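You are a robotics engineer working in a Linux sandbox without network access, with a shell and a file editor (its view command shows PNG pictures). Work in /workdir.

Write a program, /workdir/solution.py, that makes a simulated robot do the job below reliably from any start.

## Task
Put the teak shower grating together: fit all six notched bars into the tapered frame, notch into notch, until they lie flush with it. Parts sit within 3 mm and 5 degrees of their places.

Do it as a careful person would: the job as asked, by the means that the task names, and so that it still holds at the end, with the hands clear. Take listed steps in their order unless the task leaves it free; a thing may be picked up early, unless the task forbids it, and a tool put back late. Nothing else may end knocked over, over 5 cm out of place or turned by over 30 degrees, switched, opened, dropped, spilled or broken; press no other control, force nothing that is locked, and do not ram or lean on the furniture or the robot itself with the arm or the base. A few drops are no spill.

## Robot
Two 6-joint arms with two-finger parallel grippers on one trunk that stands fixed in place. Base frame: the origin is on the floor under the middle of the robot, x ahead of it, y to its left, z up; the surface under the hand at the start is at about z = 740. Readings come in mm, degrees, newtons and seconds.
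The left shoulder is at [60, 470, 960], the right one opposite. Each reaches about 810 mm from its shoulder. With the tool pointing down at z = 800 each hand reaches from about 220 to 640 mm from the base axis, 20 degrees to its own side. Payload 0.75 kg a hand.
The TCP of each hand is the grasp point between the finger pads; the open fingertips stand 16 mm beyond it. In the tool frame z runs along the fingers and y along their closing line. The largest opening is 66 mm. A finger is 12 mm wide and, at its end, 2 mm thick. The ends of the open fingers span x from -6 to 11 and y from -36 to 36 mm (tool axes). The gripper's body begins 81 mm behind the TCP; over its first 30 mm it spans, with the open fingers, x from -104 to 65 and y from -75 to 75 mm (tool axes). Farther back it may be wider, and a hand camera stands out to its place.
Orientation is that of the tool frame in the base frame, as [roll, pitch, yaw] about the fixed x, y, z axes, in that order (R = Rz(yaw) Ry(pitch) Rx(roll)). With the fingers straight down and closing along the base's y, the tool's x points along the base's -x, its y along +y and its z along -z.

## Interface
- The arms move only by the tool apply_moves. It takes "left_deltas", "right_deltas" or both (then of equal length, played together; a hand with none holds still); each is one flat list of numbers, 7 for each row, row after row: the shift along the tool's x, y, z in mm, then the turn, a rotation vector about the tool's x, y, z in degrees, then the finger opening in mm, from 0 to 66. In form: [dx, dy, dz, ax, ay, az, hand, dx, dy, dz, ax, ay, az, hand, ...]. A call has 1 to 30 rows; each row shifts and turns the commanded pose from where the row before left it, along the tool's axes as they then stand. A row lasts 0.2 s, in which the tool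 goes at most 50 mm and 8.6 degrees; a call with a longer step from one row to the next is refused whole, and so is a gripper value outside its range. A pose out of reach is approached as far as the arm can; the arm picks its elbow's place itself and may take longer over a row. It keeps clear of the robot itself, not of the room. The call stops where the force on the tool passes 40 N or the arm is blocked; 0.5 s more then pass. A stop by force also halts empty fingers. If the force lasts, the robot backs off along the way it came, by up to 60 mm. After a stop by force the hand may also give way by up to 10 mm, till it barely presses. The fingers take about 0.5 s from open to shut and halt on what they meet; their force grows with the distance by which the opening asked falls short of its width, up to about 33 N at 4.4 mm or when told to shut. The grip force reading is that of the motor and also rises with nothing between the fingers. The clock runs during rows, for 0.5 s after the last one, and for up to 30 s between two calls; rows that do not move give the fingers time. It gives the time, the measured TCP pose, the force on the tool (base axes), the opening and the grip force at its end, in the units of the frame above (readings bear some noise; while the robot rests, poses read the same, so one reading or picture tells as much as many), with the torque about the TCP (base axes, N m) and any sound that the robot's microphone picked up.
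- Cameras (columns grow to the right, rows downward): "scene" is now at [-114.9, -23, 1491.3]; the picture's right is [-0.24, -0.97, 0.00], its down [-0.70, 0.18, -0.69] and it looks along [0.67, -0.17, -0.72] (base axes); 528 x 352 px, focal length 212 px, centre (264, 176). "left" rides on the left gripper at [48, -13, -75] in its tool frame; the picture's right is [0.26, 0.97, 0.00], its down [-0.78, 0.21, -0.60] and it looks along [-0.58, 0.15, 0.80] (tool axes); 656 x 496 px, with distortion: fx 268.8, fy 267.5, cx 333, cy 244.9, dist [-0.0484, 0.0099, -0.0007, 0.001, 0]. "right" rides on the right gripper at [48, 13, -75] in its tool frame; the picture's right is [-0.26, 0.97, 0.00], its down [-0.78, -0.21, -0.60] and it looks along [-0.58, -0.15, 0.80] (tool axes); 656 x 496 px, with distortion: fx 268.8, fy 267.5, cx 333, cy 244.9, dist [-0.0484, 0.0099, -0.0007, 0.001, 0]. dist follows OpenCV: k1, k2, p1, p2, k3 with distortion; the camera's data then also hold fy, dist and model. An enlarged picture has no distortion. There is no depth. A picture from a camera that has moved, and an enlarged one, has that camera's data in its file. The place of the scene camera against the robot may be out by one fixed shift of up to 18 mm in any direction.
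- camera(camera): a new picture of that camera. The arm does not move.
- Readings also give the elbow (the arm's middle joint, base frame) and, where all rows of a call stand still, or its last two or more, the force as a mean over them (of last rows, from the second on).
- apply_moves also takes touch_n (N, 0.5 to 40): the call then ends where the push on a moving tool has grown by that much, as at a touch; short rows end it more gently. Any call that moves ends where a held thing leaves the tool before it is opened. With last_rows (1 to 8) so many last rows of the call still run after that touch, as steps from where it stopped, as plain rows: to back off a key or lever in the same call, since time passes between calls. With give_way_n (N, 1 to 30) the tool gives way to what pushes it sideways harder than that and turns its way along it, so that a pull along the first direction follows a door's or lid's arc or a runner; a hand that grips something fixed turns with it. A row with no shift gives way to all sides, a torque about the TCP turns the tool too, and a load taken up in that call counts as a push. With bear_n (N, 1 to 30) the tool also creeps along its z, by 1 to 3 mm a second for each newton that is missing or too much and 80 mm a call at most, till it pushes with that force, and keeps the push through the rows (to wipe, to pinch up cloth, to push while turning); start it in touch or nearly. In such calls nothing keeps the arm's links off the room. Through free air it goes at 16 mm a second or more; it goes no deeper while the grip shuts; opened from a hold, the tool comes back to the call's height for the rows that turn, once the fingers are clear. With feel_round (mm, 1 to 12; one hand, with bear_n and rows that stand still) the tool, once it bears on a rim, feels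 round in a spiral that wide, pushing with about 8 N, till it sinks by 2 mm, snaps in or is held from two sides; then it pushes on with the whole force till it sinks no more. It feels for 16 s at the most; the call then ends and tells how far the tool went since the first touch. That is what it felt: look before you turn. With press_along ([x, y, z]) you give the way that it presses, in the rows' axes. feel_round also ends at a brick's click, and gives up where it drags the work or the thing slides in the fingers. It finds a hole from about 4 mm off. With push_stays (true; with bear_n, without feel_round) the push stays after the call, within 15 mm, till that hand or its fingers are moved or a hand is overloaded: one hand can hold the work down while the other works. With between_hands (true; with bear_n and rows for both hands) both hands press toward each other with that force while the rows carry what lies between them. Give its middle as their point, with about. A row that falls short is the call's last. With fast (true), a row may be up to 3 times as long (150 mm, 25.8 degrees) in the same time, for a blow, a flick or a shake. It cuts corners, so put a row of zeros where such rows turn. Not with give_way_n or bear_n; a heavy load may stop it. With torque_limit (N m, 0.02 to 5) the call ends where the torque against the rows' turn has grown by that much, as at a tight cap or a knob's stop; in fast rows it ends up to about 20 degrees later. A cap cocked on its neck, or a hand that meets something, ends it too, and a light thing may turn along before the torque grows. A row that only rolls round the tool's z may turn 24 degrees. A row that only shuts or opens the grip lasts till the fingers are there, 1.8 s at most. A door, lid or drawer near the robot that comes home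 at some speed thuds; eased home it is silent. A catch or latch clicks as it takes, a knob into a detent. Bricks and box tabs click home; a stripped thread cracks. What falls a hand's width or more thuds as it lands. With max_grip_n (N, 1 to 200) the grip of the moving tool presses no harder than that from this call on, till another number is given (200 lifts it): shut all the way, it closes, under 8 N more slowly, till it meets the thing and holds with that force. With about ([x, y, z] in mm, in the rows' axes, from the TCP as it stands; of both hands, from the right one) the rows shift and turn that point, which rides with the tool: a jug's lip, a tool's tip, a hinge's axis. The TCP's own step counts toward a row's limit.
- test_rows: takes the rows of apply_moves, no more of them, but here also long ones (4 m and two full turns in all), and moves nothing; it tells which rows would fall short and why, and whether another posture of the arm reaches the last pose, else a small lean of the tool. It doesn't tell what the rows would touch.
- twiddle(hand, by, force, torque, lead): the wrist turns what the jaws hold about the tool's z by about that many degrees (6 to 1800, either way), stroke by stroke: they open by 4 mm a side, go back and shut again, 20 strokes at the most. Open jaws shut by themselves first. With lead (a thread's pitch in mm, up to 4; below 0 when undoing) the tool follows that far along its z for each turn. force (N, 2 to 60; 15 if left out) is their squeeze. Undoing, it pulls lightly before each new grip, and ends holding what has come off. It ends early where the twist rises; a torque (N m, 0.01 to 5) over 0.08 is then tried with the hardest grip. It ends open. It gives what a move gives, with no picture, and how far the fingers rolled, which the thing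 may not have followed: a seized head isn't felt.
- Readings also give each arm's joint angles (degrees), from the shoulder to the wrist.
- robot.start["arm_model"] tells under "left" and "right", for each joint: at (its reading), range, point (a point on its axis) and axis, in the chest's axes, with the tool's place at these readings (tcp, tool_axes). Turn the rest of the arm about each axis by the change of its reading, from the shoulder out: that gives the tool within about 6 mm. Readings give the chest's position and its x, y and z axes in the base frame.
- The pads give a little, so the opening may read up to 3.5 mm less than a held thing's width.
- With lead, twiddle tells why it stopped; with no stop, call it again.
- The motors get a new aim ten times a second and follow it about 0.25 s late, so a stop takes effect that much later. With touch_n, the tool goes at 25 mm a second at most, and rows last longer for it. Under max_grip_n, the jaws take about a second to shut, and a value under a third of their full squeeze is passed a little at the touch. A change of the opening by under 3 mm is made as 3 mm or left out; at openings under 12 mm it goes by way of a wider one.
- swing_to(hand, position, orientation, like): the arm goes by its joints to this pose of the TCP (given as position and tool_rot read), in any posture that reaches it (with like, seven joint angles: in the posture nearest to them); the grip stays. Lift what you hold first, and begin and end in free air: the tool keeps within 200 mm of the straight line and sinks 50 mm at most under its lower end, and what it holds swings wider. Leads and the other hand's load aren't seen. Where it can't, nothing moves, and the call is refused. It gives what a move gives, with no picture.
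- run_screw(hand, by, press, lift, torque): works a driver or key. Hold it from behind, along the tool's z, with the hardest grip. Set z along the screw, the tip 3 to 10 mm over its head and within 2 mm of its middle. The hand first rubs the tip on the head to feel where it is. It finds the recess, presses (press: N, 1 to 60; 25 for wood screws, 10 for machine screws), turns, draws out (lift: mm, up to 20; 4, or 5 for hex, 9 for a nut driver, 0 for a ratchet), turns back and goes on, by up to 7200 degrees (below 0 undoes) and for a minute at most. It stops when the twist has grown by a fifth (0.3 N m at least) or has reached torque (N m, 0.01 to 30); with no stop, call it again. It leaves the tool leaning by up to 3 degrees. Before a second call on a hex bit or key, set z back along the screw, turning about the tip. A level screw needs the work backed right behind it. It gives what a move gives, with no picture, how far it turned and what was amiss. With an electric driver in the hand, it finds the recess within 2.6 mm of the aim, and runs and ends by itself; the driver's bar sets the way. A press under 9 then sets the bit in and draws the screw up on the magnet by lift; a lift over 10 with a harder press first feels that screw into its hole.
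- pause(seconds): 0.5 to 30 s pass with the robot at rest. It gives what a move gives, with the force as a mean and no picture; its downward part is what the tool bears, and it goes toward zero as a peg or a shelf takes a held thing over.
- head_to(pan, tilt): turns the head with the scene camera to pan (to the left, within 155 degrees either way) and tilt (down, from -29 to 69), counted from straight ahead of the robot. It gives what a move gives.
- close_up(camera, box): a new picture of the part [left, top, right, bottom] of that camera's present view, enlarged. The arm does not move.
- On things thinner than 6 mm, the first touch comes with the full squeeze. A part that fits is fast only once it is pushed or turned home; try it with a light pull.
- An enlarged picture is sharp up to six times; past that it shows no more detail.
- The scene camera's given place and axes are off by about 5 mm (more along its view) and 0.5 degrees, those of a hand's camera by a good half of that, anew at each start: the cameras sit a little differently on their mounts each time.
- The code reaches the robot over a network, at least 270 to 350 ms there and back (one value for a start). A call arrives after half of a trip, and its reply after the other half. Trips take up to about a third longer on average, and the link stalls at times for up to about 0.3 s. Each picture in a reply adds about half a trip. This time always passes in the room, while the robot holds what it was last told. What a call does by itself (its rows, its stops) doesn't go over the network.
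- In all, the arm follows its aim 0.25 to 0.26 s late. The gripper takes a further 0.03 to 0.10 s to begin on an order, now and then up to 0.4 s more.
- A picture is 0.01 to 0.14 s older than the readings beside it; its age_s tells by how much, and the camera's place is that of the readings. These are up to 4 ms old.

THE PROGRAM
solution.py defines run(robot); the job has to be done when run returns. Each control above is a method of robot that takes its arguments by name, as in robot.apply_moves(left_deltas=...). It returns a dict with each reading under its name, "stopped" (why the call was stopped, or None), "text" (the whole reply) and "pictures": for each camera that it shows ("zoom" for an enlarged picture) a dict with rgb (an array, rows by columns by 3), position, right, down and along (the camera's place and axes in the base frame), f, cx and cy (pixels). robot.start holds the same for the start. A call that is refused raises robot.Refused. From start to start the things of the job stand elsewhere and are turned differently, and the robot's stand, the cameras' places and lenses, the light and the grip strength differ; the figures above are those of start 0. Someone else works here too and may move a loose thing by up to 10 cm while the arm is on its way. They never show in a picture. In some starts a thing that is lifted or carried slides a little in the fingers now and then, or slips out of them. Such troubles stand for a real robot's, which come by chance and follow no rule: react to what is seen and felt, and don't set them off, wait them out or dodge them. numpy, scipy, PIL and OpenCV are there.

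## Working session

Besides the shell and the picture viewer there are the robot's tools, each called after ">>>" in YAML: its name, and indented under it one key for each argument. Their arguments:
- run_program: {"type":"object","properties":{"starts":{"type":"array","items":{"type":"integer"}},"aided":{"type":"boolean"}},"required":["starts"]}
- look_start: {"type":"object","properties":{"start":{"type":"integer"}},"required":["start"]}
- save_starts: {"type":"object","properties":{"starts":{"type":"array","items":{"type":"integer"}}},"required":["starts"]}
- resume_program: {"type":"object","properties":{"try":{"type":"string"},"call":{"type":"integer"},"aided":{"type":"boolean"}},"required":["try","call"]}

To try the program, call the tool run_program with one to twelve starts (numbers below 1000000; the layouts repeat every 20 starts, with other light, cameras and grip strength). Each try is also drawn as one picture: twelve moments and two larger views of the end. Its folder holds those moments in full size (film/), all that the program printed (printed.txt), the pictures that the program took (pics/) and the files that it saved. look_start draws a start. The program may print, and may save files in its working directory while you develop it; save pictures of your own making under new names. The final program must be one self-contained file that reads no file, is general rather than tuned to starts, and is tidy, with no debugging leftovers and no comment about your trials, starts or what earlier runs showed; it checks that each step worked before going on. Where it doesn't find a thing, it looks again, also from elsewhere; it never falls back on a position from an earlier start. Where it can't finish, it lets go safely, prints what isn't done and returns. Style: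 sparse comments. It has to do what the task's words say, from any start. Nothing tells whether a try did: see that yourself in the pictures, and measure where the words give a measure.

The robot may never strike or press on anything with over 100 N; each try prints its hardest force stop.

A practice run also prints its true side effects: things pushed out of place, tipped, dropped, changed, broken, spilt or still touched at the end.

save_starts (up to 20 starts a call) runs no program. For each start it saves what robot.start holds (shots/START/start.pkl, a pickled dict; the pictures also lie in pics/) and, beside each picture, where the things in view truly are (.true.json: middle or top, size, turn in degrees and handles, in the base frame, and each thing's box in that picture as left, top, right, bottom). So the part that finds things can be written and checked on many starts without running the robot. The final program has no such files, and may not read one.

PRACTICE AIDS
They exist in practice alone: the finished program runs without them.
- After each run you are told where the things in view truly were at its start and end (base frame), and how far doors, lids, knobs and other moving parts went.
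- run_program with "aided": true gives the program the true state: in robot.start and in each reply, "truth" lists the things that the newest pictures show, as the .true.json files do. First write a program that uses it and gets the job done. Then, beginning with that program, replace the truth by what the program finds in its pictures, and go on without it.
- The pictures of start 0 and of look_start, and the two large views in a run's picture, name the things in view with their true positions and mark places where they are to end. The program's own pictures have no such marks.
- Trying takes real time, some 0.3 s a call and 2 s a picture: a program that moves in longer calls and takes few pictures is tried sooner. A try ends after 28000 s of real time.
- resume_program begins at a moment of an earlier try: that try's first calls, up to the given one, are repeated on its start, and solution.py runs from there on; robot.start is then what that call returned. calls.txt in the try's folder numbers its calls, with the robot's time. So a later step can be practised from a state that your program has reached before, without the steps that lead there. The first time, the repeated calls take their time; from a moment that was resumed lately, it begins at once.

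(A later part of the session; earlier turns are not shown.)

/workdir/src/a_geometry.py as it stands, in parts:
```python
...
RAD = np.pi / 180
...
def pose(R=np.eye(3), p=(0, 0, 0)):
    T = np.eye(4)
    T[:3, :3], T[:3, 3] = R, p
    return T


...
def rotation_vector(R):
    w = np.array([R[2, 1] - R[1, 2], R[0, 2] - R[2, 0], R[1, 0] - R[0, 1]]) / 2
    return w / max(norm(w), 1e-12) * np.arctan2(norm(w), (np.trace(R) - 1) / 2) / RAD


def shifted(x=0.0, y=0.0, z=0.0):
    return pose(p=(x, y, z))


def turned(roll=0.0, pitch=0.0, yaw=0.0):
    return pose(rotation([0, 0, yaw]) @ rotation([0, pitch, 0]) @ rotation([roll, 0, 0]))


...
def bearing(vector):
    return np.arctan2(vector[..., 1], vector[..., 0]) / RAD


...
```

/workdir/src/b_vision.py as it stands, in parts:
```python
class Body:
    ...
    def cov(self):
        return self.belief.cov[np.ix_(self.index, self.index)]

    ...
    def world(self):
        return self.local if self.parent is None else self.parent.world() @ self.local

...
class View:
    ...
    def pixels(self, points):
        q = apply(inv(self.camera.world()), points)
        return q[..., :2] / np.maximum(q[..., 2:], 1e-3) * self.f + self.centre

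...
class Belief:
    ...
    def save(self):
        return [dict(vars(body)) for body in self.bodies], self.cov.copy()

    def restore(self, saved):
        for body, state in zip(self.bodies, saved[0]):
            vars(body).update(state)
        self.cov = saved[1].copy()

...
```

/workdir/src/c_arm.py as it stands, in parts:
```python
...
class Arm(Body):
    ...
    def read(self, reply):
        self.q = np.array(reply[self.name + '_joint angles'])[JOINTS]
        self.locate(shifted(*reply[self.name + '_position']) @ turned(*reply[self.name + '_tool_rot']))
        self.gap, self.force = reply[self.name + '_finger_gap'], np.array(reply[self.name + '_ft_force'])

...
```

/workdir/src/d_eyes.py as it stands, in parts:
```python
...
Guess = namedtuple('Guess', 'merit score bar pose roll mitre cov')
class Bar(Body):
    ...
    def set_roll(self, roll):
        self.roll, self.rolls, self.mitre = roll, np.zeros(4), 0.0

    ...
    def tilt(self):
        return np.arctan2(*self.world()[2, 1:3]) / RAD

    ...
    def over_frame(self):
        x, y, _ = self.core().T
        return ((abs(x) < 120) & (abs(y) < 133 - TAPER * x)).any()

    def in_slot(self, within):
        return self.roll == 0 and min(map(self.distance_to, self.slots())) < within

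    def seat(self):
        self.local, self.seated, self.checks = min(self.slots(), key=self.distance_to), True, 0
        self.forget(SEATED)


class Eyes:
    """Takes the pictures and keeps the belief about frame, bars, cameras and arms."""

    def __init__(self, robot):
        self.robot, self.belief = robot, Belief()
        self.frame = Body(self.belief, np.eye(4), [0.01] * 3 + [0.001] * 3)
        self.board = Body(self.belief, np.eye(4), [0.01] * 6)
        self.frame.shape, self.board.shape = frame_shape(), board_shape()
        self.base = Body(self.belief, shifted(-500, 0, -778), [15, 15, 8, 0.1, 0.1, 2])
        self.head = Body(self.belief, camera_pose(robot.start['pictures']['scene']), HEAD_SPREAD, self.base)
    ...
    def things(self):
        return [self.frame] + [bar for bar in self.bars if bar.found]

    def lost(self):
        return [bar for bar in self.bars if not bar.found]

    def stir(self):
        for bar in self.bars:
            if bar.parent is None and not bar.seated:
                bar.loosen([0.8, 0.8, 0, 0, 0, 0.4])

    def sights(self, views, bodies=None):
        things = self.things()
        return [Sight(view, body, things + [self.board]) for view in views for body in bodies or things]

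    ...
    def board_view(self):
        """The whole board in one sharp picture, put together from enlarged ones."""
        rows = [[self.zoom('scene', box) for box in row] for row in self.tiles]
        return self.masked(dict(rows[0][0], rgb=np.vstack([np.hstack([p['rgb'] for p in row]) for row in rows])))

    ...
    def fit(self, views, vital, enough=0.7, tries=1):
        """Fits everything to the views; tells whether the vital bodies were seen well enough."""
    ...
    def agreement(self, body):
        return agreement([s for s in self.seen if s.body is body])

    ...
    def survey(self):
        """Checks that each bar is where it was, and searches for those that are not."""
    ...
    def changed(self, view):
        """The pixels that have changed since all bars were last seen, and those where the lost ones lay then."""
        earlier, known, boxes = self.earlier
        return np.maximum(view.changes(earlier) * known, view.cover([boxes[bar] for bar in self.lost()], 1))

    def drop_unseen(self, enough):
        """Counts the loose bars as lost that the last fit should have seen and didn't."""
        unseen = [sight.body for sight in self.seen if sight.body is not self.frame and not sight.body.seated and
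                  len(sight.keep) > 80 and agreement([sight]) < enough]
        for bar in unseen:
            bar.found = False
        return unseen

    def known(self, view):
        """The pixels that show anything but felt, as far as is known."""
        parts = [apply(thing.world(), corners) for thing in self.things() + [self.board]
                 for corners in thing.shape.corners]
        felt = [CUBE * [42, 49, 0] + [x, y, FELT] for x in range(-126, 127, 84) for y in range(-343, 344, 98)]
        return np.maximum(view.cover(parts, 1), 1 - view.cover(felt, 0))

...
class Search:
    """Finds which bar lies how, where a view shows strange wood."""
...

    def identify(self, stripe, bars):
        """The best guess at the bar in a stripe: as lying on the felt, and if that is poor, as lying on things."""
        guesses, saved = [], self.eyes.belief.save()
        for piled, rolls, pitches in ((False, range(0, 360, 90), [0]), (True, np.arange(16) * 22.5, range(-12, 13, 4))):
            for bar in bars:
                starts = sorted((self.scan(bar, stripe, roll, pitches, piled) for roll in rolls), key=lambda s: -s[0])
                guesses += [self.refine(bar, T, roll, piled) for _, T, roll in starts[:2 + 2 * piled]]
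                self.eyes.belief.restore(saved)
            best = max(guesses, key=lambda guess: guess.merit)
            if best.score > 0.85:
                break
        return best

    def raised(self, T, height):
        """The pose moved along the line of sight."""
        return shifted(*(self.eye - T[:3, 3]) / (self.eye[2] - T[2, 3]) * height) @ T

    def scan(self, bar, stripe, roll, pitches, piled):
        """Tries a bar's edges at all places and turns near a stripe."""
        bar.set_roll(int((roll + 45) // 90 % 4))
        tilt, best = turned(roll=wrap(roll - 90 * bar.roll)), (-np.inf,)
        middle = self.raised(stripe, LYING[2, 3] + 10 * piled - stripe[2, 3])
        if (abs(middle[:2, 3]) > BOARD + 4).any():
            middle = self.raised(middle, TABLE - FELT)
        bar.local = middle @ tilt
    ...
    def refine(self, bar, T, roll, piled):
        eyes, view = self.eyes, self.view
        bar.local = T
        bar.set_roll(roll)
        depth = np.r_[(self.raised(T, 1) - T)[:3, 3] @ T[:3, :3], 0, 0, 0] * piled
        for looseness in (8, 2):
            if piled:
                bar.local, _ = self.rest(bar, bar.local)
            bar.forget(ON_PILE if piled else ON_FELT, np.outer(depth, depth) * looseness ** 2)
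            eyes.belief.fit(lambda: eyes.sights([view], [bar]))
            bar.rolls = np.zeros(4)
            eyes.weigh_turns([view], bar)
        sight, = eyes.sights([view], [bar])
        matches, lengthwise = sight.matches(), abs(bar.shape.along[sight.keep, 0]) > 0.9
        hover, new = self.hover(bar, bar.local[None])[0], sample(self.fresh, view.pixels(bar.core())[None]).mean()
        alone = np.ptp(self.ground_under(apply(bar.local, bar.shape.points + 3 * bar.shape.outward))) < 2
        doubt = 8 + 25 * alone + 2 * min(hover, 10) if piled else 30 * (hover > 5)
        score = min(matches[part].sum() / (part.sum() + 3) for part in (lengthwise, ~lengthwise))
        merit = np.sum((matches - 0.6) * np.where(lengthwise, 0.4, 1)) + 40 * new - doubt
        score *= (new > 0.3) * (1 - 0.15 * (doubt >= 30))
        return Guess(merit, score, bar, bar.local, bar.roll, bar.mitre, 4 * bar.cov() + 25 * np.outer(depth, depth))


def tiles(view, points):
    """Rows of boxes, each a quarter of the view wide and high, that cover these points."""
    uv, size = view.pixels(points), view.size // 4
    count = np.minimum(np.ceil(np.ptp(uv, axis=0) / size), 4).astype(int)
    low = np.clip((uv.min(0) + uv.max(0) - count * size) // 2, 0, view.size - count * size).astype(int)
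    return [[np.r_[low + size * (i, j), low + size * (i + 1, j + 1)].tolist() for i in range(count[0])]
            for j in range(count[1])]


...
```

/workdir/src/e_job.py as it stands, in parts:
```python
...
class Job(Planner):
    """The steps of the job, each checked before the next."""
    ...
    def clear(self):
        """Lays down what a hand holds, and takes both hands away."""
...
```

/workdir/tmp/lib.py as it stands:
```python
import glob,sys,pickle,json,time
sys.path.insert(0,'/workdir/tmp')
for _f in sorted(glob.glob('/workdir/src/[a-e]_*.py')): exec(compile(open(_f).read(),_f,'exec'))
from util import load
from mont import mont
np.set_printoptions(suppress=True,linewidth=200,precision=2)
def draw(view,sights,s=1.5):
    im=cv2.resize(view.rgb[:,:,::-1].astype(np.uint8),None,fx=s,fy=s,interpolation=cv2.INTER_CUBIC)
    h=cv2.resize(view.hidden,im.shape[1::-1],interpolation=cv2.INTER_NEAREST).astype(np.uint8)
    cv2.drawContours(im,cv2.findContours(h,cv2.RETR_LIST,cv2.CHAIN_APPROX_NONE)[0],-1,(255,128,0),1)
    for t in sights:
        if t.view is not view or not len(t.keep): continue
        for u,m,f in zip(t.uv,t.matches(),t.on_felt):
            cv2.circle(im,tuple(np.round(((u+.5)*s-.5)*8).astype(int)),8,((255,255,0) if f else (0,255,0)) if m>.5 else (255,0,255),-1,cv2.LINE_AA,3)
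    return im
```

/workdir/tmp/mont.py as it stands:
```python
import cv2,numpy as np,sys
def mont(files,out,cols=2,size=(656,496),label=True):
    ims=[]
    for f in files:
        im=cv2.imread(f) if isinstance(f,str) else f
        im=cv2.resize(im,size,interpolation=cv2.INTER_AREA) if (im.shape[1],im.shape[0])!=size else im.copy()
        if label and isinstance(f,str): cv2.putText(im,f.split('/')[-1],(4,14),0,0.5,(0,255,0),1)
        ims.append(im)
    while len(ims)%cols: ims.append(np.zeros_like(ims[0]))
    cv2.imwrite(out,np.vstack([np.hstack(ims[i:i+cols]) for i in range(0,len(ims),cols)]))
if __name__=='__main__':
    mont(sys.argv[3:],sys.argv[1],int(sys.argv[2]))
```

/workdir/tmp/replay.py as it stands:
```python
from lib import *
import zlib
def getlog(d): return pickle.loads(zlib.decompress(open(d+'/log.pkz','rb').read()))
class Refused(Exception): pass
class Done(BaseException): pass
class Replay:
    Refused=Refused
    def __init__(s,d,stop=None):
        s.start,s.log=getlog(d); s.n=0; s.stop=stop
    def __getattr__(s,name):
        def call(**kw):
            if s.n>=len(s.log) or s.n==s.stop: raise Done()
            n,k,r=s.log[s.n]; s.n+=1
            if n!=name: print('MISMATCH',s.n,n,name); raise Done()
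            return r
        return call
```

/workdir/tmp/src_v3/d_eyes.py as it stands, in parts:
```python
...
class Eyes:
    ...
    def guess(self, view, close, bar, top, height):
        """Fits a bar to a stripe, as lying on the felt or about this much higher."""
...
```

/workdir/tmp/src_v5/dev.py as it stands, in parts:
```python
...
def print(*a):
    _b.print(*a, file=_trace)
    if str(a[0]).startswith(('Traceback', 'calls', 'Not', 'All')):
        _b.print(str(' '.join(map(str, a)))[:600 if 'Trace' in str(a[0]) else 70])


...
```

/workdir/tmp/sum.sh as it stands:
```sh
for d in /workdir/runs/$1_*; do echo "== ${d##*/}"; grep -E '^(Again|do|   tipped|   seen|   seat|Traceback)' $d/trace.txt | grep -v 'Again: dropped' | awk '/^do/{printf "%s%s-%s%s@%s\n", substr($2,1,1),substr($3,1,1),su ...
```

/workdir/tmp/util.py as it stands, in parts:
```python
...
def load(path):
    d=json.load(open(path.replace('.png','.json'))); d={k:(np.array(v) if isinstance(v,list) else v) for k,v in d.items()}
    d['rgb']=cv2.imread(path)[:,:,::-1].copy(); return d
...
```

```bash
cd /workdir && bash tmp/sum.sh 023 | cut -c1-2500; awk '/EARLY short/{p=1} p' runs/023_start17/trace.txt | grep -vE '^   (slide|in hand)' | cut -c1-150 | head -50
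```

```text
== 023_start17
fr-bea@12|ml-bea@51|fr-bea@84|Again EARLY bearer 2|fr-bea@121|Again drawn 0.96|ml-bea@169|fr-bea@198|Again EARLY bearer 4|Again unsure ['bearer']|fr-sho@249|Again EARLY short slat 2|mr-sho@282|the short slat not as seen 285|mr-sho@291|the short slat not as seen 294|mr-sho@300|the short slat not as seen 303|mr-sho@309|the short slat not as seen 312|mr-sho@318|the short slat not as seen 321|mr-sho@327|the short slat not as seen 330|mr-sho@336|the short slat not as seen 339|mr-sho@345|the short slat not as seen 348|mr-sho@354|the short slat not as seen 357|mr-sho@363|the short slat not as seen 366|mr-sho@372|the short slat not as seen 375|mr-sho@381|the short slat not as seen 384|mr-sho@390|the short slat not as seen 393|mr-sho@399|the short slat not as seen 402|mr-sho@408|the short slat not as seen 411|mr-sho@417|the short slat not as seen 420|mr-sho@426|the short slat not as seen 429|mr-sho@435|the short slat not as seen 438|mr-sho@444|the short slat not as seen 447|mr-sho@453|the short slat not as seen 456|mr-sho@462|the short slat not as seen 465|mr-sho@471|the short slat not as seen 474|mr-sho@480|the short slat not as seen 483|mr-sho@489|the short slat not as seen 492|mr-sho@498|the short slat not as seen 501|mr-sho@507|the short slat not as seen 510|mr-sho@516|the short slat not as seen 519|mr-sho@525|the short slat not as seen 528|mr-sho@534|the short slat not as seen 537|mr-sho@543|the short slat not as seen 546|mr-sho@552|the short slat not as seen 555|mr-sho@561|the short slat not as seen 564|mr-sho@570|the short slat not as seen 573|mr-sho@579|the short slat not as seen 582|mr-sho@588|the short slat not as seen 591|mr-sho@597|the short slat not as seen 600|mr-sho@606|the short slat not as seen 609|
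== 023_start4
fr-bea@10|ml-bea@49|fr-bea@84|Again EARLY bearer 3|fr-bea@118|Again drawn 0.96|ml-bea@158|fr-bea@189|fr-lon@226|Again EARLY long slat 0|mr-lonr1@259|Again drawn 0.87|fr-sho@293|Again EARLY short slat 3|mr-sho@335|Again drawn 0.9|fr-lon@377|fr-sho@418|ml-med@457|fr-med@484|Again EARLY medium slat 0|mr-medr1@523|the medium slat was not gripped 538|mr-medr1@545|the medium slat was not gripped 558|mr-medr1@565|Again drawn 0.9|fr-med@595|
== 023_start6
fr-bea@12|Again EARLY bearer 0|fr-bea@47|Again drawn 0.96|ml-bea@93|fr-bea@126|Again EARLY bearer 2|fr-bea@169|Again drawn 0.95|fr-bea@207|   seen True [-0.14 -2.23  5.82] 0.89 12.6|Again drawn 0.95|   seen True [-0.26 -2.42  5.42] 0.73 8.0|Again drawn 0.95|ml-bea@286|fr-bea@315|Again EARLY bearer 4|Again unsure ['bearer']|fr-sho@360|Again EARLY short slat 2|mr-sho@395|the short slat not as seen 398|mr-sho@404|the short slat not as seen 407|mr-sho@413|the short slat not as seen 416|mr-sho@422|the short slat not as seen 425|fr-lon@442|Again EARLY long slat 2|fr-sho@488|the short slat not as seen 493|mr-lon@505|a bar has been moved 508|fr-sho@525|the short slat not as seen 530|fr-sho@547|the short slat not as seen 552|fr-sho@569|the short slat not as seen 574|mr-lon@580|the long slat not as seen 586|mr-sho@592|the short slat not as seen 595|mr-lon@601|a bar has been moved 607|mr-lon@613|a bar has been moved 616|mr-lon@622|Again drawn 0.91|mr-sho@658|the short slat not as seen 661|mr-sho@667|the short slat not as seen 670|mr-sho@676|the short slat not as seen 679|mr-sho@685|the short slat not as seen 688|mr-sho@694|the short slat not as seen 697|fr-lon@714|fr-sho@759|the short slat not as seen 762|ml-med@779|fr-med@823|SLIP|mr-medr1@867|Again drawn 0.93|fr-sho@909|the short slat not as seen 912|fr-med@929|Again EARLY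 medium slat 1|mr-medr1@986|Again drawn 0.89|fr-med@1037|fr-sho@1088|Again drawn 0.88|
Again EARLY short slat 2
A step failed: dropped
Again: dropped 273
   trial short slat 67 0.75 [52.44 -7.27  3.94] [-33.59 -33.64  85.41] 0 [60. -9.]
survey [('lon', [1, -340, -15], 0, 64), ('med', [1, 273, -15], 0, -46), ('sho', [52, -7, 4], 0, 0)]
do move_bar right short slat [52.44 -7.27  3.94] [-33.59 -33.64  85.41] 0 4.4 38 282
A step failed: the short slat does not lie as it was seen
Again: the short slat does not lie as it was seen 285
   trial short slat 70 0.76 [50.83 -6.89  5.66] [-33.04 -34.23  85.7 ] 0 [62. -9.]
survey [('lon', [1, -340, -15], 0, 69), ('med', [1, 273, -15], 0, -45), ('sho', [51, -7, 6], 0, 0)]
do move_bar right short slat [50.83 -6.89  5.66] [-33.04 -34.23  85.7 ] 0 6.0 38 291
A step failed: the short slat does not lie as it was seen
Again: the short slat does not lie as it was seen 294
   trial short slat 68 0.75 [50.97 -6.93  5.51] [-33.08 -34.18  85.68] 0 [62. -9.]
survey [('lon', [1, -340, -15], 0, 74), ('med', [1, 273, -15], 0, -45), ('sho', [51, -7, 6], 0, 0)]
do move_bar right short slat [50.97 -6.93  5.51] [-33.08 -34.18  85.68] 0 6.6 43 300
A step failed: the short slat does not lie as it was seen
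Again: the short slat does not lie as it was seen 303
   trial short slat 69 0.76 [50.98 -6.93  5.5 ] [-33.07 -34.19  85.69] 0 [62. -9.]
survey [('lon', [1, -340, -15], 0, 79), ('med', [1, 273, -15], 0, -45), ('sho', [51, -7, 6], 0, 0)]
do move_bar right short slat [50.98 -6.93  5.5 ] [-33.07 -34.19  85.69] 0 7.5 38 309
A step failed: the short slat does not lie as it was seen
Again: the short slat does not lie as it was seen 312
   trial short slat 70 0.76 [50.78 -6.87  5.73] [-33.05 -34.29  85.7 ] 0 [62. -9.]
survey [('lon', [1, -340, -15], 0, 84), ('med', [1, 273, -15], 0, -44), ('sho', [51, -7, 6], 0, 0)]
do move_bar right short slat [50.78 -6.87  5.73] [-33.05 -34.29  85.7 ] 0 5.8 38 318
A step failed: the short slat does not lie as it was seen
Again: the short slat does not lie as it was seen 321
   trial short slat 68 0.75 [50.86 -6.89  5.64] [-33.16 -34.13  85.64] 0 [62. -9.]
survey [('lon', [1, -340, -15], 0, 89), ('med', [1, 273, -15], 0, -44), ('sho', [51, -7, 6], 0, 0)]
do move_bar right short slat [50.86 -6.89  5.64] [-33.16 -34.13  85.64] 0 6.6 42 327
A step failed: the short slat does not lie as it was seen
Again: the short slat does not lie as it was seen 330
   trial short slat 71 0.76 [50.99 -6.91  5.51] [-33.16 -34.09  85.64] 0 [62. -9.]
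survey [('lon', [2, -340, -15], 0, 94), ('med', [1, 273, -15], 0, -43), ('sho', [51, -7, 6], 0, 0)]
do move_bar right short slat [50.99 -6.91  5.51] [-33.16 -34.09  85.64] 0 5.4 38 336
A step failed: the short slat does not lie as it was seen
Again: the short slat does not lie as it was seen 339
   trial short slat 69 0.75 [50.83 -6.88  5.68] [-33.05 -34.26  85.71] 0 [62. -9.]
survey [('lon', [2, -340, -15], 0, 99), ('med', [1, 273, -15], 0, -43), ('sho', [51, -7, 6], 0, 0)]
do move_bar right short slat [50.83 -6.88  5.68] [-33.05 -34.26  85.71] 0 6.0 36 345
A step failed: the short slat does not lie as it was seen
Again: the short slat does not lie as it was seen 348
   trial short slat 69 0.76 [50.76 -6.89  5.76] [-33.07 -34.29  85.7 ] 0 [62. -9.]
survey [('lon', [2, -340, -15], 0, 104), ('med', [1, 273, -15], 0, -42), ('sho', [51, -7, 6], 0, 0)]
do move_bar right short slat [50.76 -6.89  5.76] [-33.07 -34.29  85.7 ] 0 6.0 38 354
A step failed: the short slat does not lie as it was seen
Again: the short slat does not lie as it was seen 357
   trial short slat 69 0.75 [51.22 -6.95  5.28] [-33.23 -34.09  85.62] 0 [62. -9.]
survey [('lon', [2, -340, -15], 0, 108), ('med', [1, 273, -15], 0, -42), ('sho', [51, -7, 5], 0, 0)]
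```

```bash
cd /workdir/tmp && cat > case.py <<'E'
from replay import *
import io,contextlib
def quiet(): return contextlib.redirect_stdout(io.StringIO())
def groups_of(r):
    g0=[i for i,(n,k,_) in enumerate(r.log) if n=='close_up'][1]
    return [i for i,(n,k,_) in enumerate(r.log) if n=='close_up' and k==r.log[g0][1]]
def state_before(d,n):
    """surveys only, up to the last one before call n; returns job, replay, index of the next survey"""
    r=Replay('../runs/'+d); job=Job(r)
    with quiet():
        job.clear(); job.survey()
        for g in groups_of(r)[1:]:
            if g>=n: return job,r,g
            r.n=g; job.survey()
            for b in job.bars:
                if b.found and not b.seated and b.in_slot(2): b.seat()
E
cat > t28.py <<'E'
from case import *
job,r,g=state_before('023_start17',273)
pickle.dump(1,open('/dev/null','wb'))
print([(b.kind[:3], b.found and b.world()[:3, 3].round().astype(int).tolist(), b.seated) for b in job.bars])
r.n=g; view=job.board_view(); job.stir(); job.fit([view],[[job.frame]],0.55); job.drop_unseen(0.68)
bar,=job.lost()
S=Search(job,view,np.maximum(1-job.known(view),job.changed(view))*(1-view.hidden))
stripe=S.stripe([]); print(stripe[:3,3],bearing(stripe[:3,0]))
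saved=job.belief.save()
for roll in np.arange(16)*22.5:
    sc,T,k=S.scan(bar,stripe,roll,range(-12,13,4),True); gs=S.refine(bar,T,k,True); job.belief.restore(saved)
    print(roll,round(sc),T[:3,3],'->',round(gs.merit),round(gs.score,2),gs.pose[:3,3],rotation_vector(gs.pose[:3,:3]),gs.roll)
ims=[]
for yaw in (90,-90):
    gs=S.refine(bar,shifted(49.5,-6,0)@turned(yaw=yaw),0,True); print('true',round(gs.merit),round(gs.score,2),gs.pose[:3,3],rotation_vector(gs.pose[:3,:3]),gs.roll,gs.mitre)
u,v=view.pixels(np.array([30.,0,0])).astype(int)
crop=lambda im,s=1: im[int((v-70)*s):int((v+70)*s),int((u-130)*s):int((u+130)*s)]
ims=[cv2.resize(crop(view.rgb[:,:,::-1].astype(np.uint8)),None,fx=3,fy=3,interpolation=cv2.INTER_CUBIC),crop(draw(view,job.sights([view],[bar]),3),3),cv2.resize(cv2.cvtColor((crop(S.fresh)*255).astype(np.uint8),cv2.COLOR_GRAY2BGR),None,fx=3,fy=3)]
h=r.log[284][2]['pictures']['zoom']['rgb'][:,:,::-1]; ims.append(cv2.resize(h[:353],(780,420)))
cv2.imwrite('m.png',np.vstack([np.hstack(ims[:2]),np.hstack(ims[2:])]))
E
python3 t28.py
```

```text
[('bea', [0, -50, -11], True), ('bea', [0, 50, -11], True), ('bea', [0, 0, -11], True), ('lon', [2, -341, -15], False), ('med', [1, 273, -15], False), ('sho', [1, -221, -15], False)]
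[62. -7. -8.] 90.0
0.0 57 [50.87  0.04 -1.  ] -> 55 0.46 [47.79  0.33  2.37] [-0.7 -0.5 89.8] 0
22.5 47 [39.5  -4.29 11.  ] -> 46 0.56 [40.92 -6.37 10.08] [10.31 10.13 89.71] 0
45.0 47 [29.45 -3.49 15.  ] -> 36 0.5 [32.14 -4.02 14.75] [-31.28 -31.53  86.04] 0
67.5 40 [48.82 -2.48  1.  ] -> 16 0.42 [47.54  0.12  5.52] [-21.9  -20.68  87.73] 0
90.0 46 [37.11  3.92 13.  ] -> 49 0.45 [44.54  0.85  5.8 ] [ 3.58 -4.01 94.18] 0
112.5 33 [17.68  6.16 19.  ] -> -38 0.3 [18.31  6.04 18.17] [26.2  10.78 88.21] 3
135.0 43 [15.53  5.38 17.  ] -> -23 0.39 [19.34  2.84 15.15] [-29.9  -34.84  80.75] 0
157.5 28 [43.06  4.14 15.  ] -> 0 0.23 [43.7   5.34 15.49] [-14.08 -20.54  91.03] 3
180.0 32 [38.7  4.9 17. ] -> 13 0.34 [37.24  4.67 14.98] [ 3.01 -6.29 94.77] 0
202.5 25 [50.23  1.63  7.  ] -> -4 0.39 [49.22  0.51  6.12] [19.61 24.97 88.98] 3
225.0 56 [53.86  0.84  3.  ] -> 54 0.7 [52.83  0.45  3.57] [-33.66 -33.7   85.37] 0
247.5 33 [43.15  5.09 15.  ] -> 2 0.26 [47.1   4.51 11.69] [-13.49 -21.17  91.47] 3
270.0 37 [49.54  2.57  5.  ] -> 45 0.35 [48.22  1.79  2.37] [ 0.92 -2.71 91.86] 0
292.5 38 [48.94  1.81  7.  ] -> -6 0.36 [49.64  0.47  5.24] [20.54 25.59 88.89] 3
315.0 57 [51.36 -6.46  5.  ] -> 68 0.75 [51.69 -7.08  4.8 ] [-33.4  -33.86  85.51] 0
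337.5 38 [38.99 -4.06 13.  ] -> 61 0.57 [39.91 -6.84 10.86] [-1.46  1.15 88.36] 0
true 89 0.86 [51.25 -7.48 -1.39] [-0.92 -0.87 89.87] 0 -12.252316951751709
true 89 0.86 [51.28 -7.49 -1.43] [  0.87  -0.93 -90.13] 0 12.252316951751709
```

View /workdir/tmp/m.png

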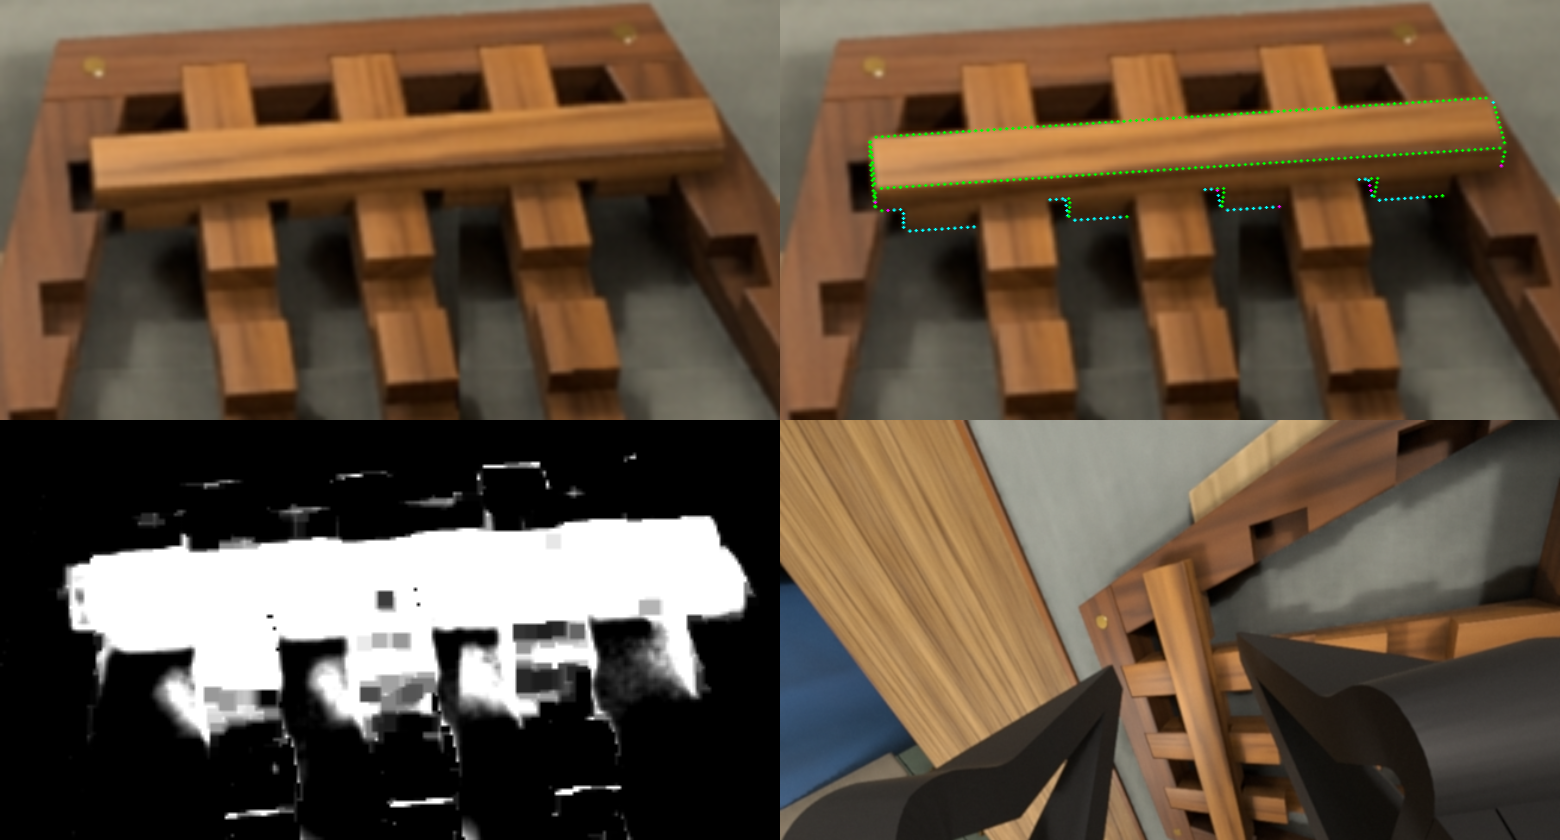

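```bash
cd /workdir/tmp && df -h . | tail -1 && mkdir -p cases && cat > mkcases.py <<'E'
from case import *
import lib
def dump(job,view,strange,name):
    keep=job.robot,job.earlier,job.seen,job.whole
    job.robot=job.earlier=job.whole=None; job.seen=[]
    for a in job.arms: a.robot=None
    pickle.dump((job,view,strange.astype(np.float16)),open('cases/%s.pkl'%name,'wb'))
    job.robot,job.earlier,job.seen,job.whole=keep
    for a in job.arms: a.robot=job.robot
for d in sys.argv[1:]:
    r=Replay('../runs/'+d); job=Job(r)
    with quiet(): job.clear(); job.survey()
    search=job.search; last=[None]
    def spy(view,changed=0):
        lost=job.lost(); saved=job.belief.save()
        strange=np.maximum(1-job.known(view),changed)*(1-view.hidden)
        with quiet(): search(view,changed)
        odd=[b for b in lost if not b.found or abs(b.world()[2,3]+15)>0.6 or abs(b.tilt())>2 or b.over_frame()]
        if odd and len(lost)==1:
            after=job.belief.save(); job.belief.restore(saved)
            S=Search(job,view,strange); st=S.stripe([])
            if st is not None and (last[0] is None or norm(st[:3,3]-last[0])>25):
                dump(job,view,strange,'%s_%d'%(d[:3]+d[9:],g)); last[0]=st[:3,3]
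                job.belief.restore(after); b=odd[0]
                print(d,g,b.kind,b.found,b.world()[:3,3],round(b.tilt()),flush=True)
            job.belief.restore(after)
    job.search=spy
    for g in groups_of(r)[1:]:
        if d=='023_start17' and g>300: break
        r.n=g
        try: job.survey()
        except (Done,Trouble): break
        for b in job.bars:
            if b.seated and job.agreement(b)<0.6: b.seated=b.found=False
            if b.found and not b.seated and b.in_slot(2): b.seat()
E
(python3 mkcases.py 023_start17 023_start4 017_start10 017_start11 017_start12 017_start13 018_start14 019_start20 019_start21 > o1.txt 2>&1 & python3 mkcases.py 023_start6 018_start15 018_start16 018_start17 018_start18 018_start19 022_start6 > o2.txt 2>&1; wait); cat o1.txt o2.txt
```

```text
/dev/vda        252G  6.6G   75G   9% /
Still running in the background as job /tmp/bash_jobs.1000/afc6aa0203b6 (pid 6821).
```

```bash
cd /workdir/tmp; cat /tmp/bash_jobs.1000/afc6aa0203b6/rc 2>/dev/null; pgrep -af mkcases; cat o1.txt o2.txt; ls cases | wc -l
```

```text
0
023_start17 117 bearer True [ 1.04 -4.86 -6.52] -34
023_start17 278 short slat True [51.69 -7.08  4.8 ] -43
023_start4 116 bearer True [ 0.42 -3.17 -5.98] -31
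023_start4 257 long slat True [-48.72  -6.98   4.49] -53
023_start4 333 short slat True [49.58 -8.71  0.97] -3
023_start4 521 medium slat True [ 0.76 -3.99  4.8 ] -54
017_start10 104 bearer True [-13.25  18.71  -1.81] 0
017_start10 288 short slat True [ 40.17 -28.78  10.03] 4
017_start10 362 long slat True [   9.12 -310.95  -10.76] -1
017_start11 89 bearer True [-34.25 223.99   6.11] -1
017_start12 77 bearer True [-104.63  183.51    3.37] 12
017_start12 286 long slat True [-44.73 -40.18  10.65] -1
017_start13 110 bearer True [-38.31  72.06  11.13] -1
017_start13 331 short slat True [ 37.55 -70.06   9.72] 0
018_start14 73 bearer True [-96.22 166.93  10.21] 2
018_start14 128 bearer True [-150.9    96.25  -12.31] 8
019_start20 414 medium slat True [-78.56 193.22 -11.9 ] 2
023_start6 43 bearer True [ -3.77 -50.41  -0.05] -31
023_start6 165 bearer True [ 0.88 -3.3  -6.51] -31
023_start6 391 short slat True [51.24 -6.54  5.12] -44
023_start6 473 long slat True [-56.39 -10.02  14.96] -40
023_start6 852 medium slat True [-28.39 156.02   3.72] -11
023_start6 971 medium slat True [-5.64 -5.9  10.61] -49
018_start18 447 bearer True [ 56.5  -29.08   8.52] -40
MISMATCH 615 close_up head_to
24
```

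```bash
cd /workdir/tmp && cat > t29.py <<'E'
from case import *
import os
part=int(sys.argv[1])
for f in sorted(glob.glob('cases/*.pkl'))[part::2]:
    job,view,strange=pickle.load(open(f,'rb')); bar,=job.lost()
    S=Search(job,view,strange.astype(np.float32)); stripe=S.stripe([]); saved=job.belief.save()
    t=time.time(); now=S.identify(stripe,[bar]); t=time.time()-t
    def ref(T,k):
        g=S.refine(bar,T,k,True); job.belief.restore(saved); return g
    gs=[now]
    for roll in np.arange(16)*22.5:
        sc,T,k=S.scan(bar,stripe,roll,range(-12,13,4),True)
        gs+=[ref(S.raised(T,h)@shifted(x=s),k) for h,s in ((0,0),(-11,0),(0,7),(0,-7))]
    for it in range(2):
        gs.sort(key=lambda g:-g.merit)
        for g in gs[:2]:
            for r in (-45,-22,0,22,45):
                for h in (-10,0,10):
                    gs.append(ref(S.raised(g.pose,h)@turned(roll=r),g.roll))
    best=max(gs,key=lambda g:g.merit)
    d=lambda g:'%4d %.2f %s tilt %3d roll %d'%(g.merit,g.score,g.pose[:3,3].round(),np.arctan2(*g.pose[2,1:3])/RAD,g.roll)
    print(f[6:-4],bar.kind[:3],'%.0fs'%t,d(now),'| best',d(best),flush=True)
    pickle.dump(best._replace(bar=None),open(f[:-4]+'.ref','wb'))
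    bar.local=best.pose; bar.set_roll(best.roll); bar.mitre=best.mitre
    u,v=np.maximum(view.pixels(best.pose[:3,3]).astype(int),[130,100])
    im=draw(view,job.sights([view],[bar]),2)[(v-100)*2:(v+100)*2,(u-130)*2:(u+130)*2].copy()
    cv2.putText(im,f[6:-4],(5,20),0,.6,(0,255,255),2); cv2.imwrite(f[:-4]+'.png',im)
E
(OMP_NUM_THREADS=1 python3 t29.py 0 > o1.txt 2>&1 & OMP_NUM_THREADS=1 python3 t29.py 1 > o2.txt 2>&1; wait); sort o1.txt o2.txt
```

```text
                     ~~~~~~~~~~~^^^^^^^^^^^^^^
                     ~~~~~~~~~~~^^^^^^^^^^^^^^
    job,view,strange=pickle.load(open(f,'rb')); bar,=job.lost()
    job,view,strange=pickle.load(open(f,'rb')); bar,=job.lost()
  File "/workdir/tmp/t29.py", line 5, in <module>
  File "/workdir/tmp/t29.py", line 5, in <module>
AttributeError: Can't get attribute 'spy' on <module '__main__' from '/workdir/tmp/t29.py'>
AttributeError: Can't get attribute 'spy' on <module '__main__' from '/workdir/tmp/t29.py'>
Traceback (most recent call last):
Traceback (most recent call last):
```

```bash
cd /workdir/tmp && sed -i 's/^import os/spy=None/' t29.py && (OMP_NUM_THREADS=1 python3 t29.py 0 > o1.txt 2>&1 & OMP_NUM_THREADS=1 python3 t29.py 1 > o2.txt 2>&1; wait); sort o1.txt o2.txt
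```

```text
01710_104 bea 1s  111 0.89 [-13.  19.  -2.] tilt   0 roll 0 | best  113 0.90 [-14.  19.  -1.] tilt   0 roll 0
01710_288 sho 2s   85 0.80 [ 40. -29.  10.] tilt   3 roll 0 | best   86 0.81 [ 40. -29.  10.] tilt   3 roll 0
01710_362 lon 2s  122 0.96 [   9. -311.  -11.] tilt   0 roll 3 | best  122 0.96 [   9. -311.  -11.] tilt   0 roll 3
01711_89 bea 2s  108 0.87 [-34. 224.   6.] tilt  -1 roll 0 | best  111 0.88 [-35. 224.   7.] tilt  -1 roll 0
01712_286 lon 2s  106 0.89 [-45. -40.  11.] tilt  -1 roll 0 | best  111 0.88 [-45. -40.  11.] tilt  -1 roll 0
01712_77 bea 1s  116 0.95 [-105.  184.    3.] tilt  12 roll 0 | best  125 0.95 [-105.  183.    4.] tilt  12 roll 0
01713_110 bea 2s  110 0.89 [-38.  72.  11.] tilt   0 roll 0 | best  113 0.90 [-39.  72.  12.] tilt   0 roll 0
01713_331 sho 2s   93 0.92 [ 38. -70.  10.] tilt   0 roll 0 | best   94 0.92 [ 37. -70.  10.] tilt   0 roll 0
01814_128 bea 1s  109 0.90 [-151.   96.  -12.] tilt   7 roll 3 | best  110 0.91 [-151.   96.  -12.] tilt   7 roll 3
01814_73 bea 2s   86 0.79 [-96. 167.  10.] tilt   1 roll 0 | best  119 0.92 [-93. 167.   7.] tilt  13 roll 0
01818_447 bea 1s   66 0.67 [ 57. -29.   9.] tilt -39 roll 2 | best   92 0.87 [ 54. -31.   8.] tilt -26 roll 2
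01920_414 med 2s  120 0.96 [-79. 193. -12.] tilt   2 roll 3 | best  121 0.96 [-79. 193. -11.] tilt   2 roll 3
02317_117 bea 2s  103 0.89 [ 1. -5. -7.] tilt -33 roll 0 | best  106 0.90 [ 0. -5. -5.] tilt -33 roll 0
02317_278 sho 2s   68 0.75 [52. -7.  5.] tilt -42 roll 0 | best   93 0.89 [50. -7. -0.] tilt  -1 roll 0
0234_116 bea 1s   98 0.86 [ 0. -3. -6.] tilt -30 roll 0 | best   99 0.87 [-0. -3. -5.] tilt -30 roll 0
0234_257 lon 2s  107 0.88 [-49.  -7.   4.] tilt -52 roll 1 | best  107 0.88 [-49.  -7.   4.] tilt -52 roll 1
0234_333 sho 1s   86 0.81 [50. -9.  1.] tilt  -2 roll 0 | best   88 0.84 [51. -9. -1.] tilt  -2 roll 0
0234_521 med 2s   99 0.87 [ 1. -4.  5.] tilt -54 roll 1 | best  103 0.88 [ 0. -4.  6.] tilt  35 roll 0
0236_165 bea 1s  105 0.90 [ 1. -3. -7.] tilt -30 roll 0 | best  106 0.90 [ 1. -3. -6.] tilt -30 roll 0
0236_391 sho 2s   63 0.52 [47.  0.  3.] tilt   0 roll 0 | best   88 0.81 [50. -7. -0.] tilt   0 roll 0
0236_43 bea 1s  114 0.90 [ -4. -50.  -0.] tilt -30 roll 0 | best  116 0.91 [ -4. -51.  -1.] tilt -31 roll 0
0236_473 lon 2s   67 0.43 [-48.  -0.  -3.] tilt  -1 roll 0 | best   94 0.72 [-50.  -6.  -0.] tilt  -1 roll 0
0236_852 med 2s  106 0.83 [-28. 156.   4.] tilt -10 roll 1 | best  111 0.83 [-30. 156.   6.] tilt -10 roll 1
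0236_971 med 2s   98 0.87 [-6. -6. 11.] tilt -48 roll 1 | best  109 0.90 [-1. -6.  5.] tilt -48 roll 1
```

```bash
cd /workdir && python3 - <<'E'
p='src/d_eyes.py'; s=open(p).read()
a=s.index("    def identify(self, stripe, bars):"); b=s.index("    def raised(self, T, height):")
s=s[:a]+'''    def identify(self, stripe, bars):
        """The best guess at the bar in a stripe: as lying flat, and if that is poor, as lying on things."""
        guesses = []
        for piled, rolls, pitches in ((False, range(0, 360, 90), [0]), (True, np.arange(16) * 22.5, range(-12, 13, 4))):
            for bar in bars:
                starts = sorted((self.scan(bar, stripe, roll, pitches, piled) for roll in rolls), key=lambda s: -s[0])
                guesses += [self.refine(bar, T, roll, piled) for _, T, roll in starts[:2 + 2 * piled]]
            guesses.sort(key=lambda guess: -guess.merit)
            if guesses[0].score > 0.85 and not piled:
                return guesses[0]
        varied = []
        while len(varied) < 6 and guesses[0].merit > 25:
            varied.append(next(guess for guess in guesses if not any(guess is done for done in varied)))
            guesses = sorted(guesses + self.vary(varied[-1]), key=lambda guess: -guess.merit)
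        return guesses[0]

    def vary(self, guess):
        """Guesses that look much like this one: nearer or farther, shifted along, or rolled."""
        poses = [self.raised(guess.pose, height) for height in (-10, 10)]
        poses += [guess.pose @ shifted(x=along) for along in (-7, 7)]
        poses += [guess.pose @ turned(roll=roll) for roll in (-40, -15, 15, 40)]
        return [self.refine(guess.bar, T, guess.roll, True) for T in poses]

'''+s[b:]
s=s.replace('''        eyes, view = self.eyes, self.view
        bar.local = T
''','''        eyes, view, saved = self.eyes, self.view, self.eyes.belief.save()
        bar.local = T
''')
s=s.replace('''        return Guess(merit, score, bar, bar.local, bar.roll, bar.mitre, 4 * bar.cov() + 25 * np.outer(depth, depth))
''','''        guess = Guess(merit, score, bar, bar.local, bar.roll, bar.mitre, 4 * bar.cov() + 25 * np.outer(depth, depth))
        eyes.belief.restore(saved)
        return guess
''')
open(p,'w').write(s)
E
cd tmp && cat > t30.py <<'E'
from case import *
spy=None
part=int(sys.argv[1])
for f in sorted(glob.glob('cases/*.pkl'))[part::2]:
    job,view,strange=pickle.load(open(f,'rb')); bar,=job.lost()
    S=Search(job,view,strange.astype(np.float32)); stripe=S.stripe([])
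    t=time.time(); now=S.identify(stripe,[bar]); t=time.time()-t
    best=pickle.load(open(f[:-4]+'.ref','rb'))
    d=lambda g:'%4d %.2f %s tilt %3d roll %d'%(g.merit,g.score,g.pose[:3,3].round(),np.arctan2(*g.pose[2,1:3])/RAD,g.roll)
    print(f[6:-4],bar.kind[:3],'%.0fs'%t,'gap %.0f'%(best.merit-now.merit),(d(now)+' | '+d(best)) if best.merit-now.merit>3 or norm(best.pose[:3,3]-now.pose[:3,3])>3 else '',flush=True)
E
(OMP_NUM_THREADS=1 python3 t30.py 0 > o1.txt 2>&1 & OMP_NUM_THREADS=1 python3 t30.py 1 > o2.txt 2>&1; wait); sort o1.txt o2.txt
```

```text
01710_104 bea 8s gap -0 
01710_288 sho 8s gap 0 
01710_362 lon 9s gap 0 
01711_89 bea 7s gap 0 
01712_286 lon 8s gap 1 
01712_77 bea 7s gap 6  119 0.96 [-104.  184.    2.] tilt  12 roll 0 |  125 0.95 [-105.  183.    4.] tilt  12 roll 0
01713_110 bea 6s gap 0 
01713_331 sho 7s gap 1 
01814_128 bea 7s gap 0 
01814_73 bea 7s gap 1 
01818_447 bea 6s gap -1 
01920_414 med 8s gap -0 
02317_117 bea 7s gap -0 
02317_278 sho 7s gap 23   69 0.76 [51. -7.  5.] tilt -42 roll 0 |   93 0.89 [50. -7. -0.] tilt  -1 roll 0
0234_116 bea 6s gap -0 
0234_257 lon 8s gap 0 
0234_333 sho 7s gap 2 
0234_521 med 7s gap 2 
0236_165 bea 6s gap -0 
0236_391 sho 8s gap 1 
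0236_43 bea 7s gap 0 
0236_473 lon 8s gap 1 
0236_852 med 8s gap 1 
0236_971 med 7s gap 12   98 0.87 [-6. -6. 11.] tilt -48 roll 1 |  109 0.90 [-1. -6.  5.] tilt -48 roll 1
```

```bash
cd /workdir && python3 - <<'E'
p='src/d_eyes.py'; s=open(p).read()
a=s.index("        varied = []\n"); b=s.index("    def vary(self, guess):")
s=s[:a]+'''        varied = []
        for _ in range(6):
            new = [guess for guess in guesses if guess.merit > 25 and not any(alike(guess, old) for old in varied)]
            varied += new[:1]
            guesses = sorted(guesses + (self.vary(new[0]) if new else []), key=lambda guess: -guess.merit)
        return guesses[0]

'''+s[b:]
s=s.replace('''def tiles(view, points):''','''def alike(a, b):
    return a.bar is b.bar and abs((a.pose - b.pose) * [100, 25, 0, 1]).max() < 4


def tiles(view, points):''')
open(p,'w').write(s)
E
cd tmp; (OMP_NUM_THREADS=1 python3 t30.py 0 > o1.txt 2>&1 & OMP_NUM_THREADS=1 python3 t30.py 1 > o2.txt 2>&1; wait); sort o1.txt o2.txt | grep -vE 'gap -?[01] $'
```

```text
01712_286 lon 8s gap 4  106 0.87 [-44. -40.  10.] tilt  -1 roll 0 |  111 0.88 [-45. -40.  11.] tilt  -1 roll 0
01712_77 bea 7s gap 5  120 0.96 [-104.  184.    2.] tilt  12 roll 0 |  125 0.95 [-105.  183.    4.] tilt  12 roll 0
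01818_447 bea 6s gap 5   87 0.84 [ 56. -30.   9.] tilt -40 roll 2 |   92 0.87 [ 54. -31.   8.] tilt -26 roll 2
02317_278 sho 7s gap 4   88 0.83 [50. -8. -0.] tilt  -1 roll 0 |   93 0.89 [50. -7. -0.] tilt  -1 roll 0
0234_333 sho 6s gap 2 
0234_521 med 7s gap 4   99 0.87 [ 1. -4.  5.] tilt -54 roll 1 |  103 0.88 [ 0. -4.  6.] tilt  35 roll 0
0236_43 bea 7s gap 2 
0236_473 lon 8s gap 2 
0236_852 med 8s gap 2 
```

```bash
cd /workdir && awk '/^do .* 207$/{p=1} p{print; n++} n>36{exit}' runs/023_start6/trace.txt | cut -c1-150; awk '/^do .* 523$/{p=1} p{print; n++} n>13{exit}' runs/023_start4/trace.txt | cut -c1-150
```

```text
do fit_bar right bearer [ -16.83 -264.59  -15.  ] [-0.03  0.   -0.08] 0 1.5 0 207
   in hand 25.2 12.8 0 0
   slide [-6.97 -6.13 16.03] [-3.19  2.28 -0.15] [-2.4 -1.3  9.2]
   slide [ 1.69 -6.27 15.82] [-3.19  2.09 -0.07] [-3.9 -3.7  1.9]
   slide [ 3.38 -6.15 13.48] [-2.69 -0.5  -0.17] [3.4 2.2 2.1]
   slide [ 2.63 -1.17  6.94] [-3.22  0.06  0.03] [ 4.6 -0.6  2.1]
   slide [ 2.65 -0.9   3.58] [ 0.05 -0.56  0.05] [3.9 0.9 8.6]
   slide [ 2.72 -0.52  3.57] [ 0.25 -0.55  0.05] [3.5 1.7 6.7]
   slide [ 2.71 -0.53  3.2 ] [ 0.47 -0.84  0.06] [ 3.9  2.3 10.2]
   slide [ 2.7  -0.65  3.32] [ 0.68 -1.13  0.07] [3.2 3.  2.1]
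   seen True [-0.14 -2.23  5.82] 0.89 12.6
Again drawn 0.95
   in hand 27.9 12.7 0 0
   slide [ 1.25  1.03 12.87] [ 2.58 -1.34  0.03] [-1.2 -1.7  3. ]
   slide [-1.49  0.1  13.32] [ 2.78 -1.76 -0.53] [11.3  3.2 -1.7]
   slide [-1.3   0.68  5.49] [ 2.46  0.06 -0.22] [ 2.4 -1.5  1.1]
   slide [-1.44 -2.63  7.47] [ 2.86  0.06 -0.79] [ 9.1  8.8 -1.1]
   slide [-0.39 -2.6   5.54] [-0.28 -0.06 -0.99] [-8.8 -7.6 18.5]
   slide [-0.23 -2.24  5.33] [ 0.03 -0.04 -0.67] [-9.8 -7.5 14.2]
   slide [-0.23 -2.15  5.13] [ 0.03 -0.04 -0.67] [-2.5 -2.2 18.9]
   slide [-0.35 -2.87  5.58] [ 0.02  0.05 -1.17] [ 7.   3.6 -0.6]
   seen True [-0.26 -2.42  5.42] 0.73 8.0
Again drawn 0.95
   in hand 28.1 11.7 0 0
   slide [-6.58 -6.09 14.92] [-3.24  2.25 -0.04] [0.3 0.5 8.8]
   slide [ 0.74 -6.4  15.14] [-3.15  2.47 -0.16] [-7.4 -2.   0.8]
   slide [ 0.55 -6.33  9.73] [-3.16  0.05 -0.35] [2.8 1.8 1.7]
   slide [-0.35  0.35  6.38] [-3.08  0.34 -0.85] [-3.  -5.7 -0.1]
   slide [-0.88  0.11 -1.05] [ 0.08  0.1  -0.43] [4.5 2.  3.8]
   slide [-1.01  0.17 -1.24] [ 0.39 -0.19 -0.51] [6.  5.4 1.4]
   slide [-1.01  0.07 -0.94] [ 0.39 -0.19 -0.51] [ 4.8  3.4 -2.6]
   seen True [-0.51 -0.21  0.42] 0.9 0.8
   seat bearer 0.96 0.7 0 0
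   trial short slat 113 0.92 [ -44.44 -200.73  -15.05] [ -0.     0.01 171.74] 0 [ -44. -201.]
survey [('bea', [-10, 335, -15], 0, 0), ('lon', [2, -338, -15], 0, 73), ('med', [0, 275, -15], 0, -22), ('sho', [-44, -201, -15], 0, 2)]
do move_bar left bearer [ -9.91 335.37 -15.18] [0.12 0.07 0.23] 0 3.4 12 286
survey [('bea', [-55, 203, -15], 0, 0), ('lon', [2, -338, -15], 0, 76), ('med', [1, 275, -15], 0, -30), ('sho', [-45, -201, -15], 0, 4)]
do move_bar right medium slat [ 0.54 -3.98  4.97] [-42.85 -41.49  80.2 ] 1 4.1 38 523
A step failed: the medium slat was not gripped
Again: the medium slat was not gripped 538
survey [('med', [0, -4, 6], 1, -50)]
do move_bar right medium slat [-0.14 -3.6   6.01] [-42.8  -40.83  79.98] 1 4.2 38 545
A step failed: the medium slat was not gripped
Again: the medium slat was not gripped 558
survey [('med', [0, -3, 6], 1, -80)]
do move_bar right medium slat [ 0.01 -3.46  6.37] [-42.25 -40.47  79.64] 1 5.9 38 565
Again drawn 0.9
   tipped [  -2.66 -278.05   -8.84] -24.743121592857577 [4.3 2.5 9.9] 588
   trial medium slat 121 0.91 [  -6.93 -266.73  -15.03] [-0.    0.   15.83] 0 [  -6. -263.]
survey [('med', [-7, -267, -15], 0, -12)]
do fit_bar right medium slat [  -6.93 -266.73  -15.03] [-0.    0.   15.83] 0 2.8 10 595
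```

```bash
cd /workdir && cat runs/01[0789]_*/trace.txt runs/02[123]_*/trace.txt | awk '/^   in hand/{h=$4; next} /^   seen/{d=$NF; k=int(h+100)-100; n[k]++; if(d>2.5)f[k]++} END{for(k=-10;k<20;k++) if(n[k]) printf "%d:%d/%d ", k, f[k], n[k]; print ""}'
```

```text
-3:0/3 -1:0/1 0:0/4 1:0/9 2:0/31 3:0/52 4:0/24 5:0/8 6:0/1 11:0/2 12:2/2 
```

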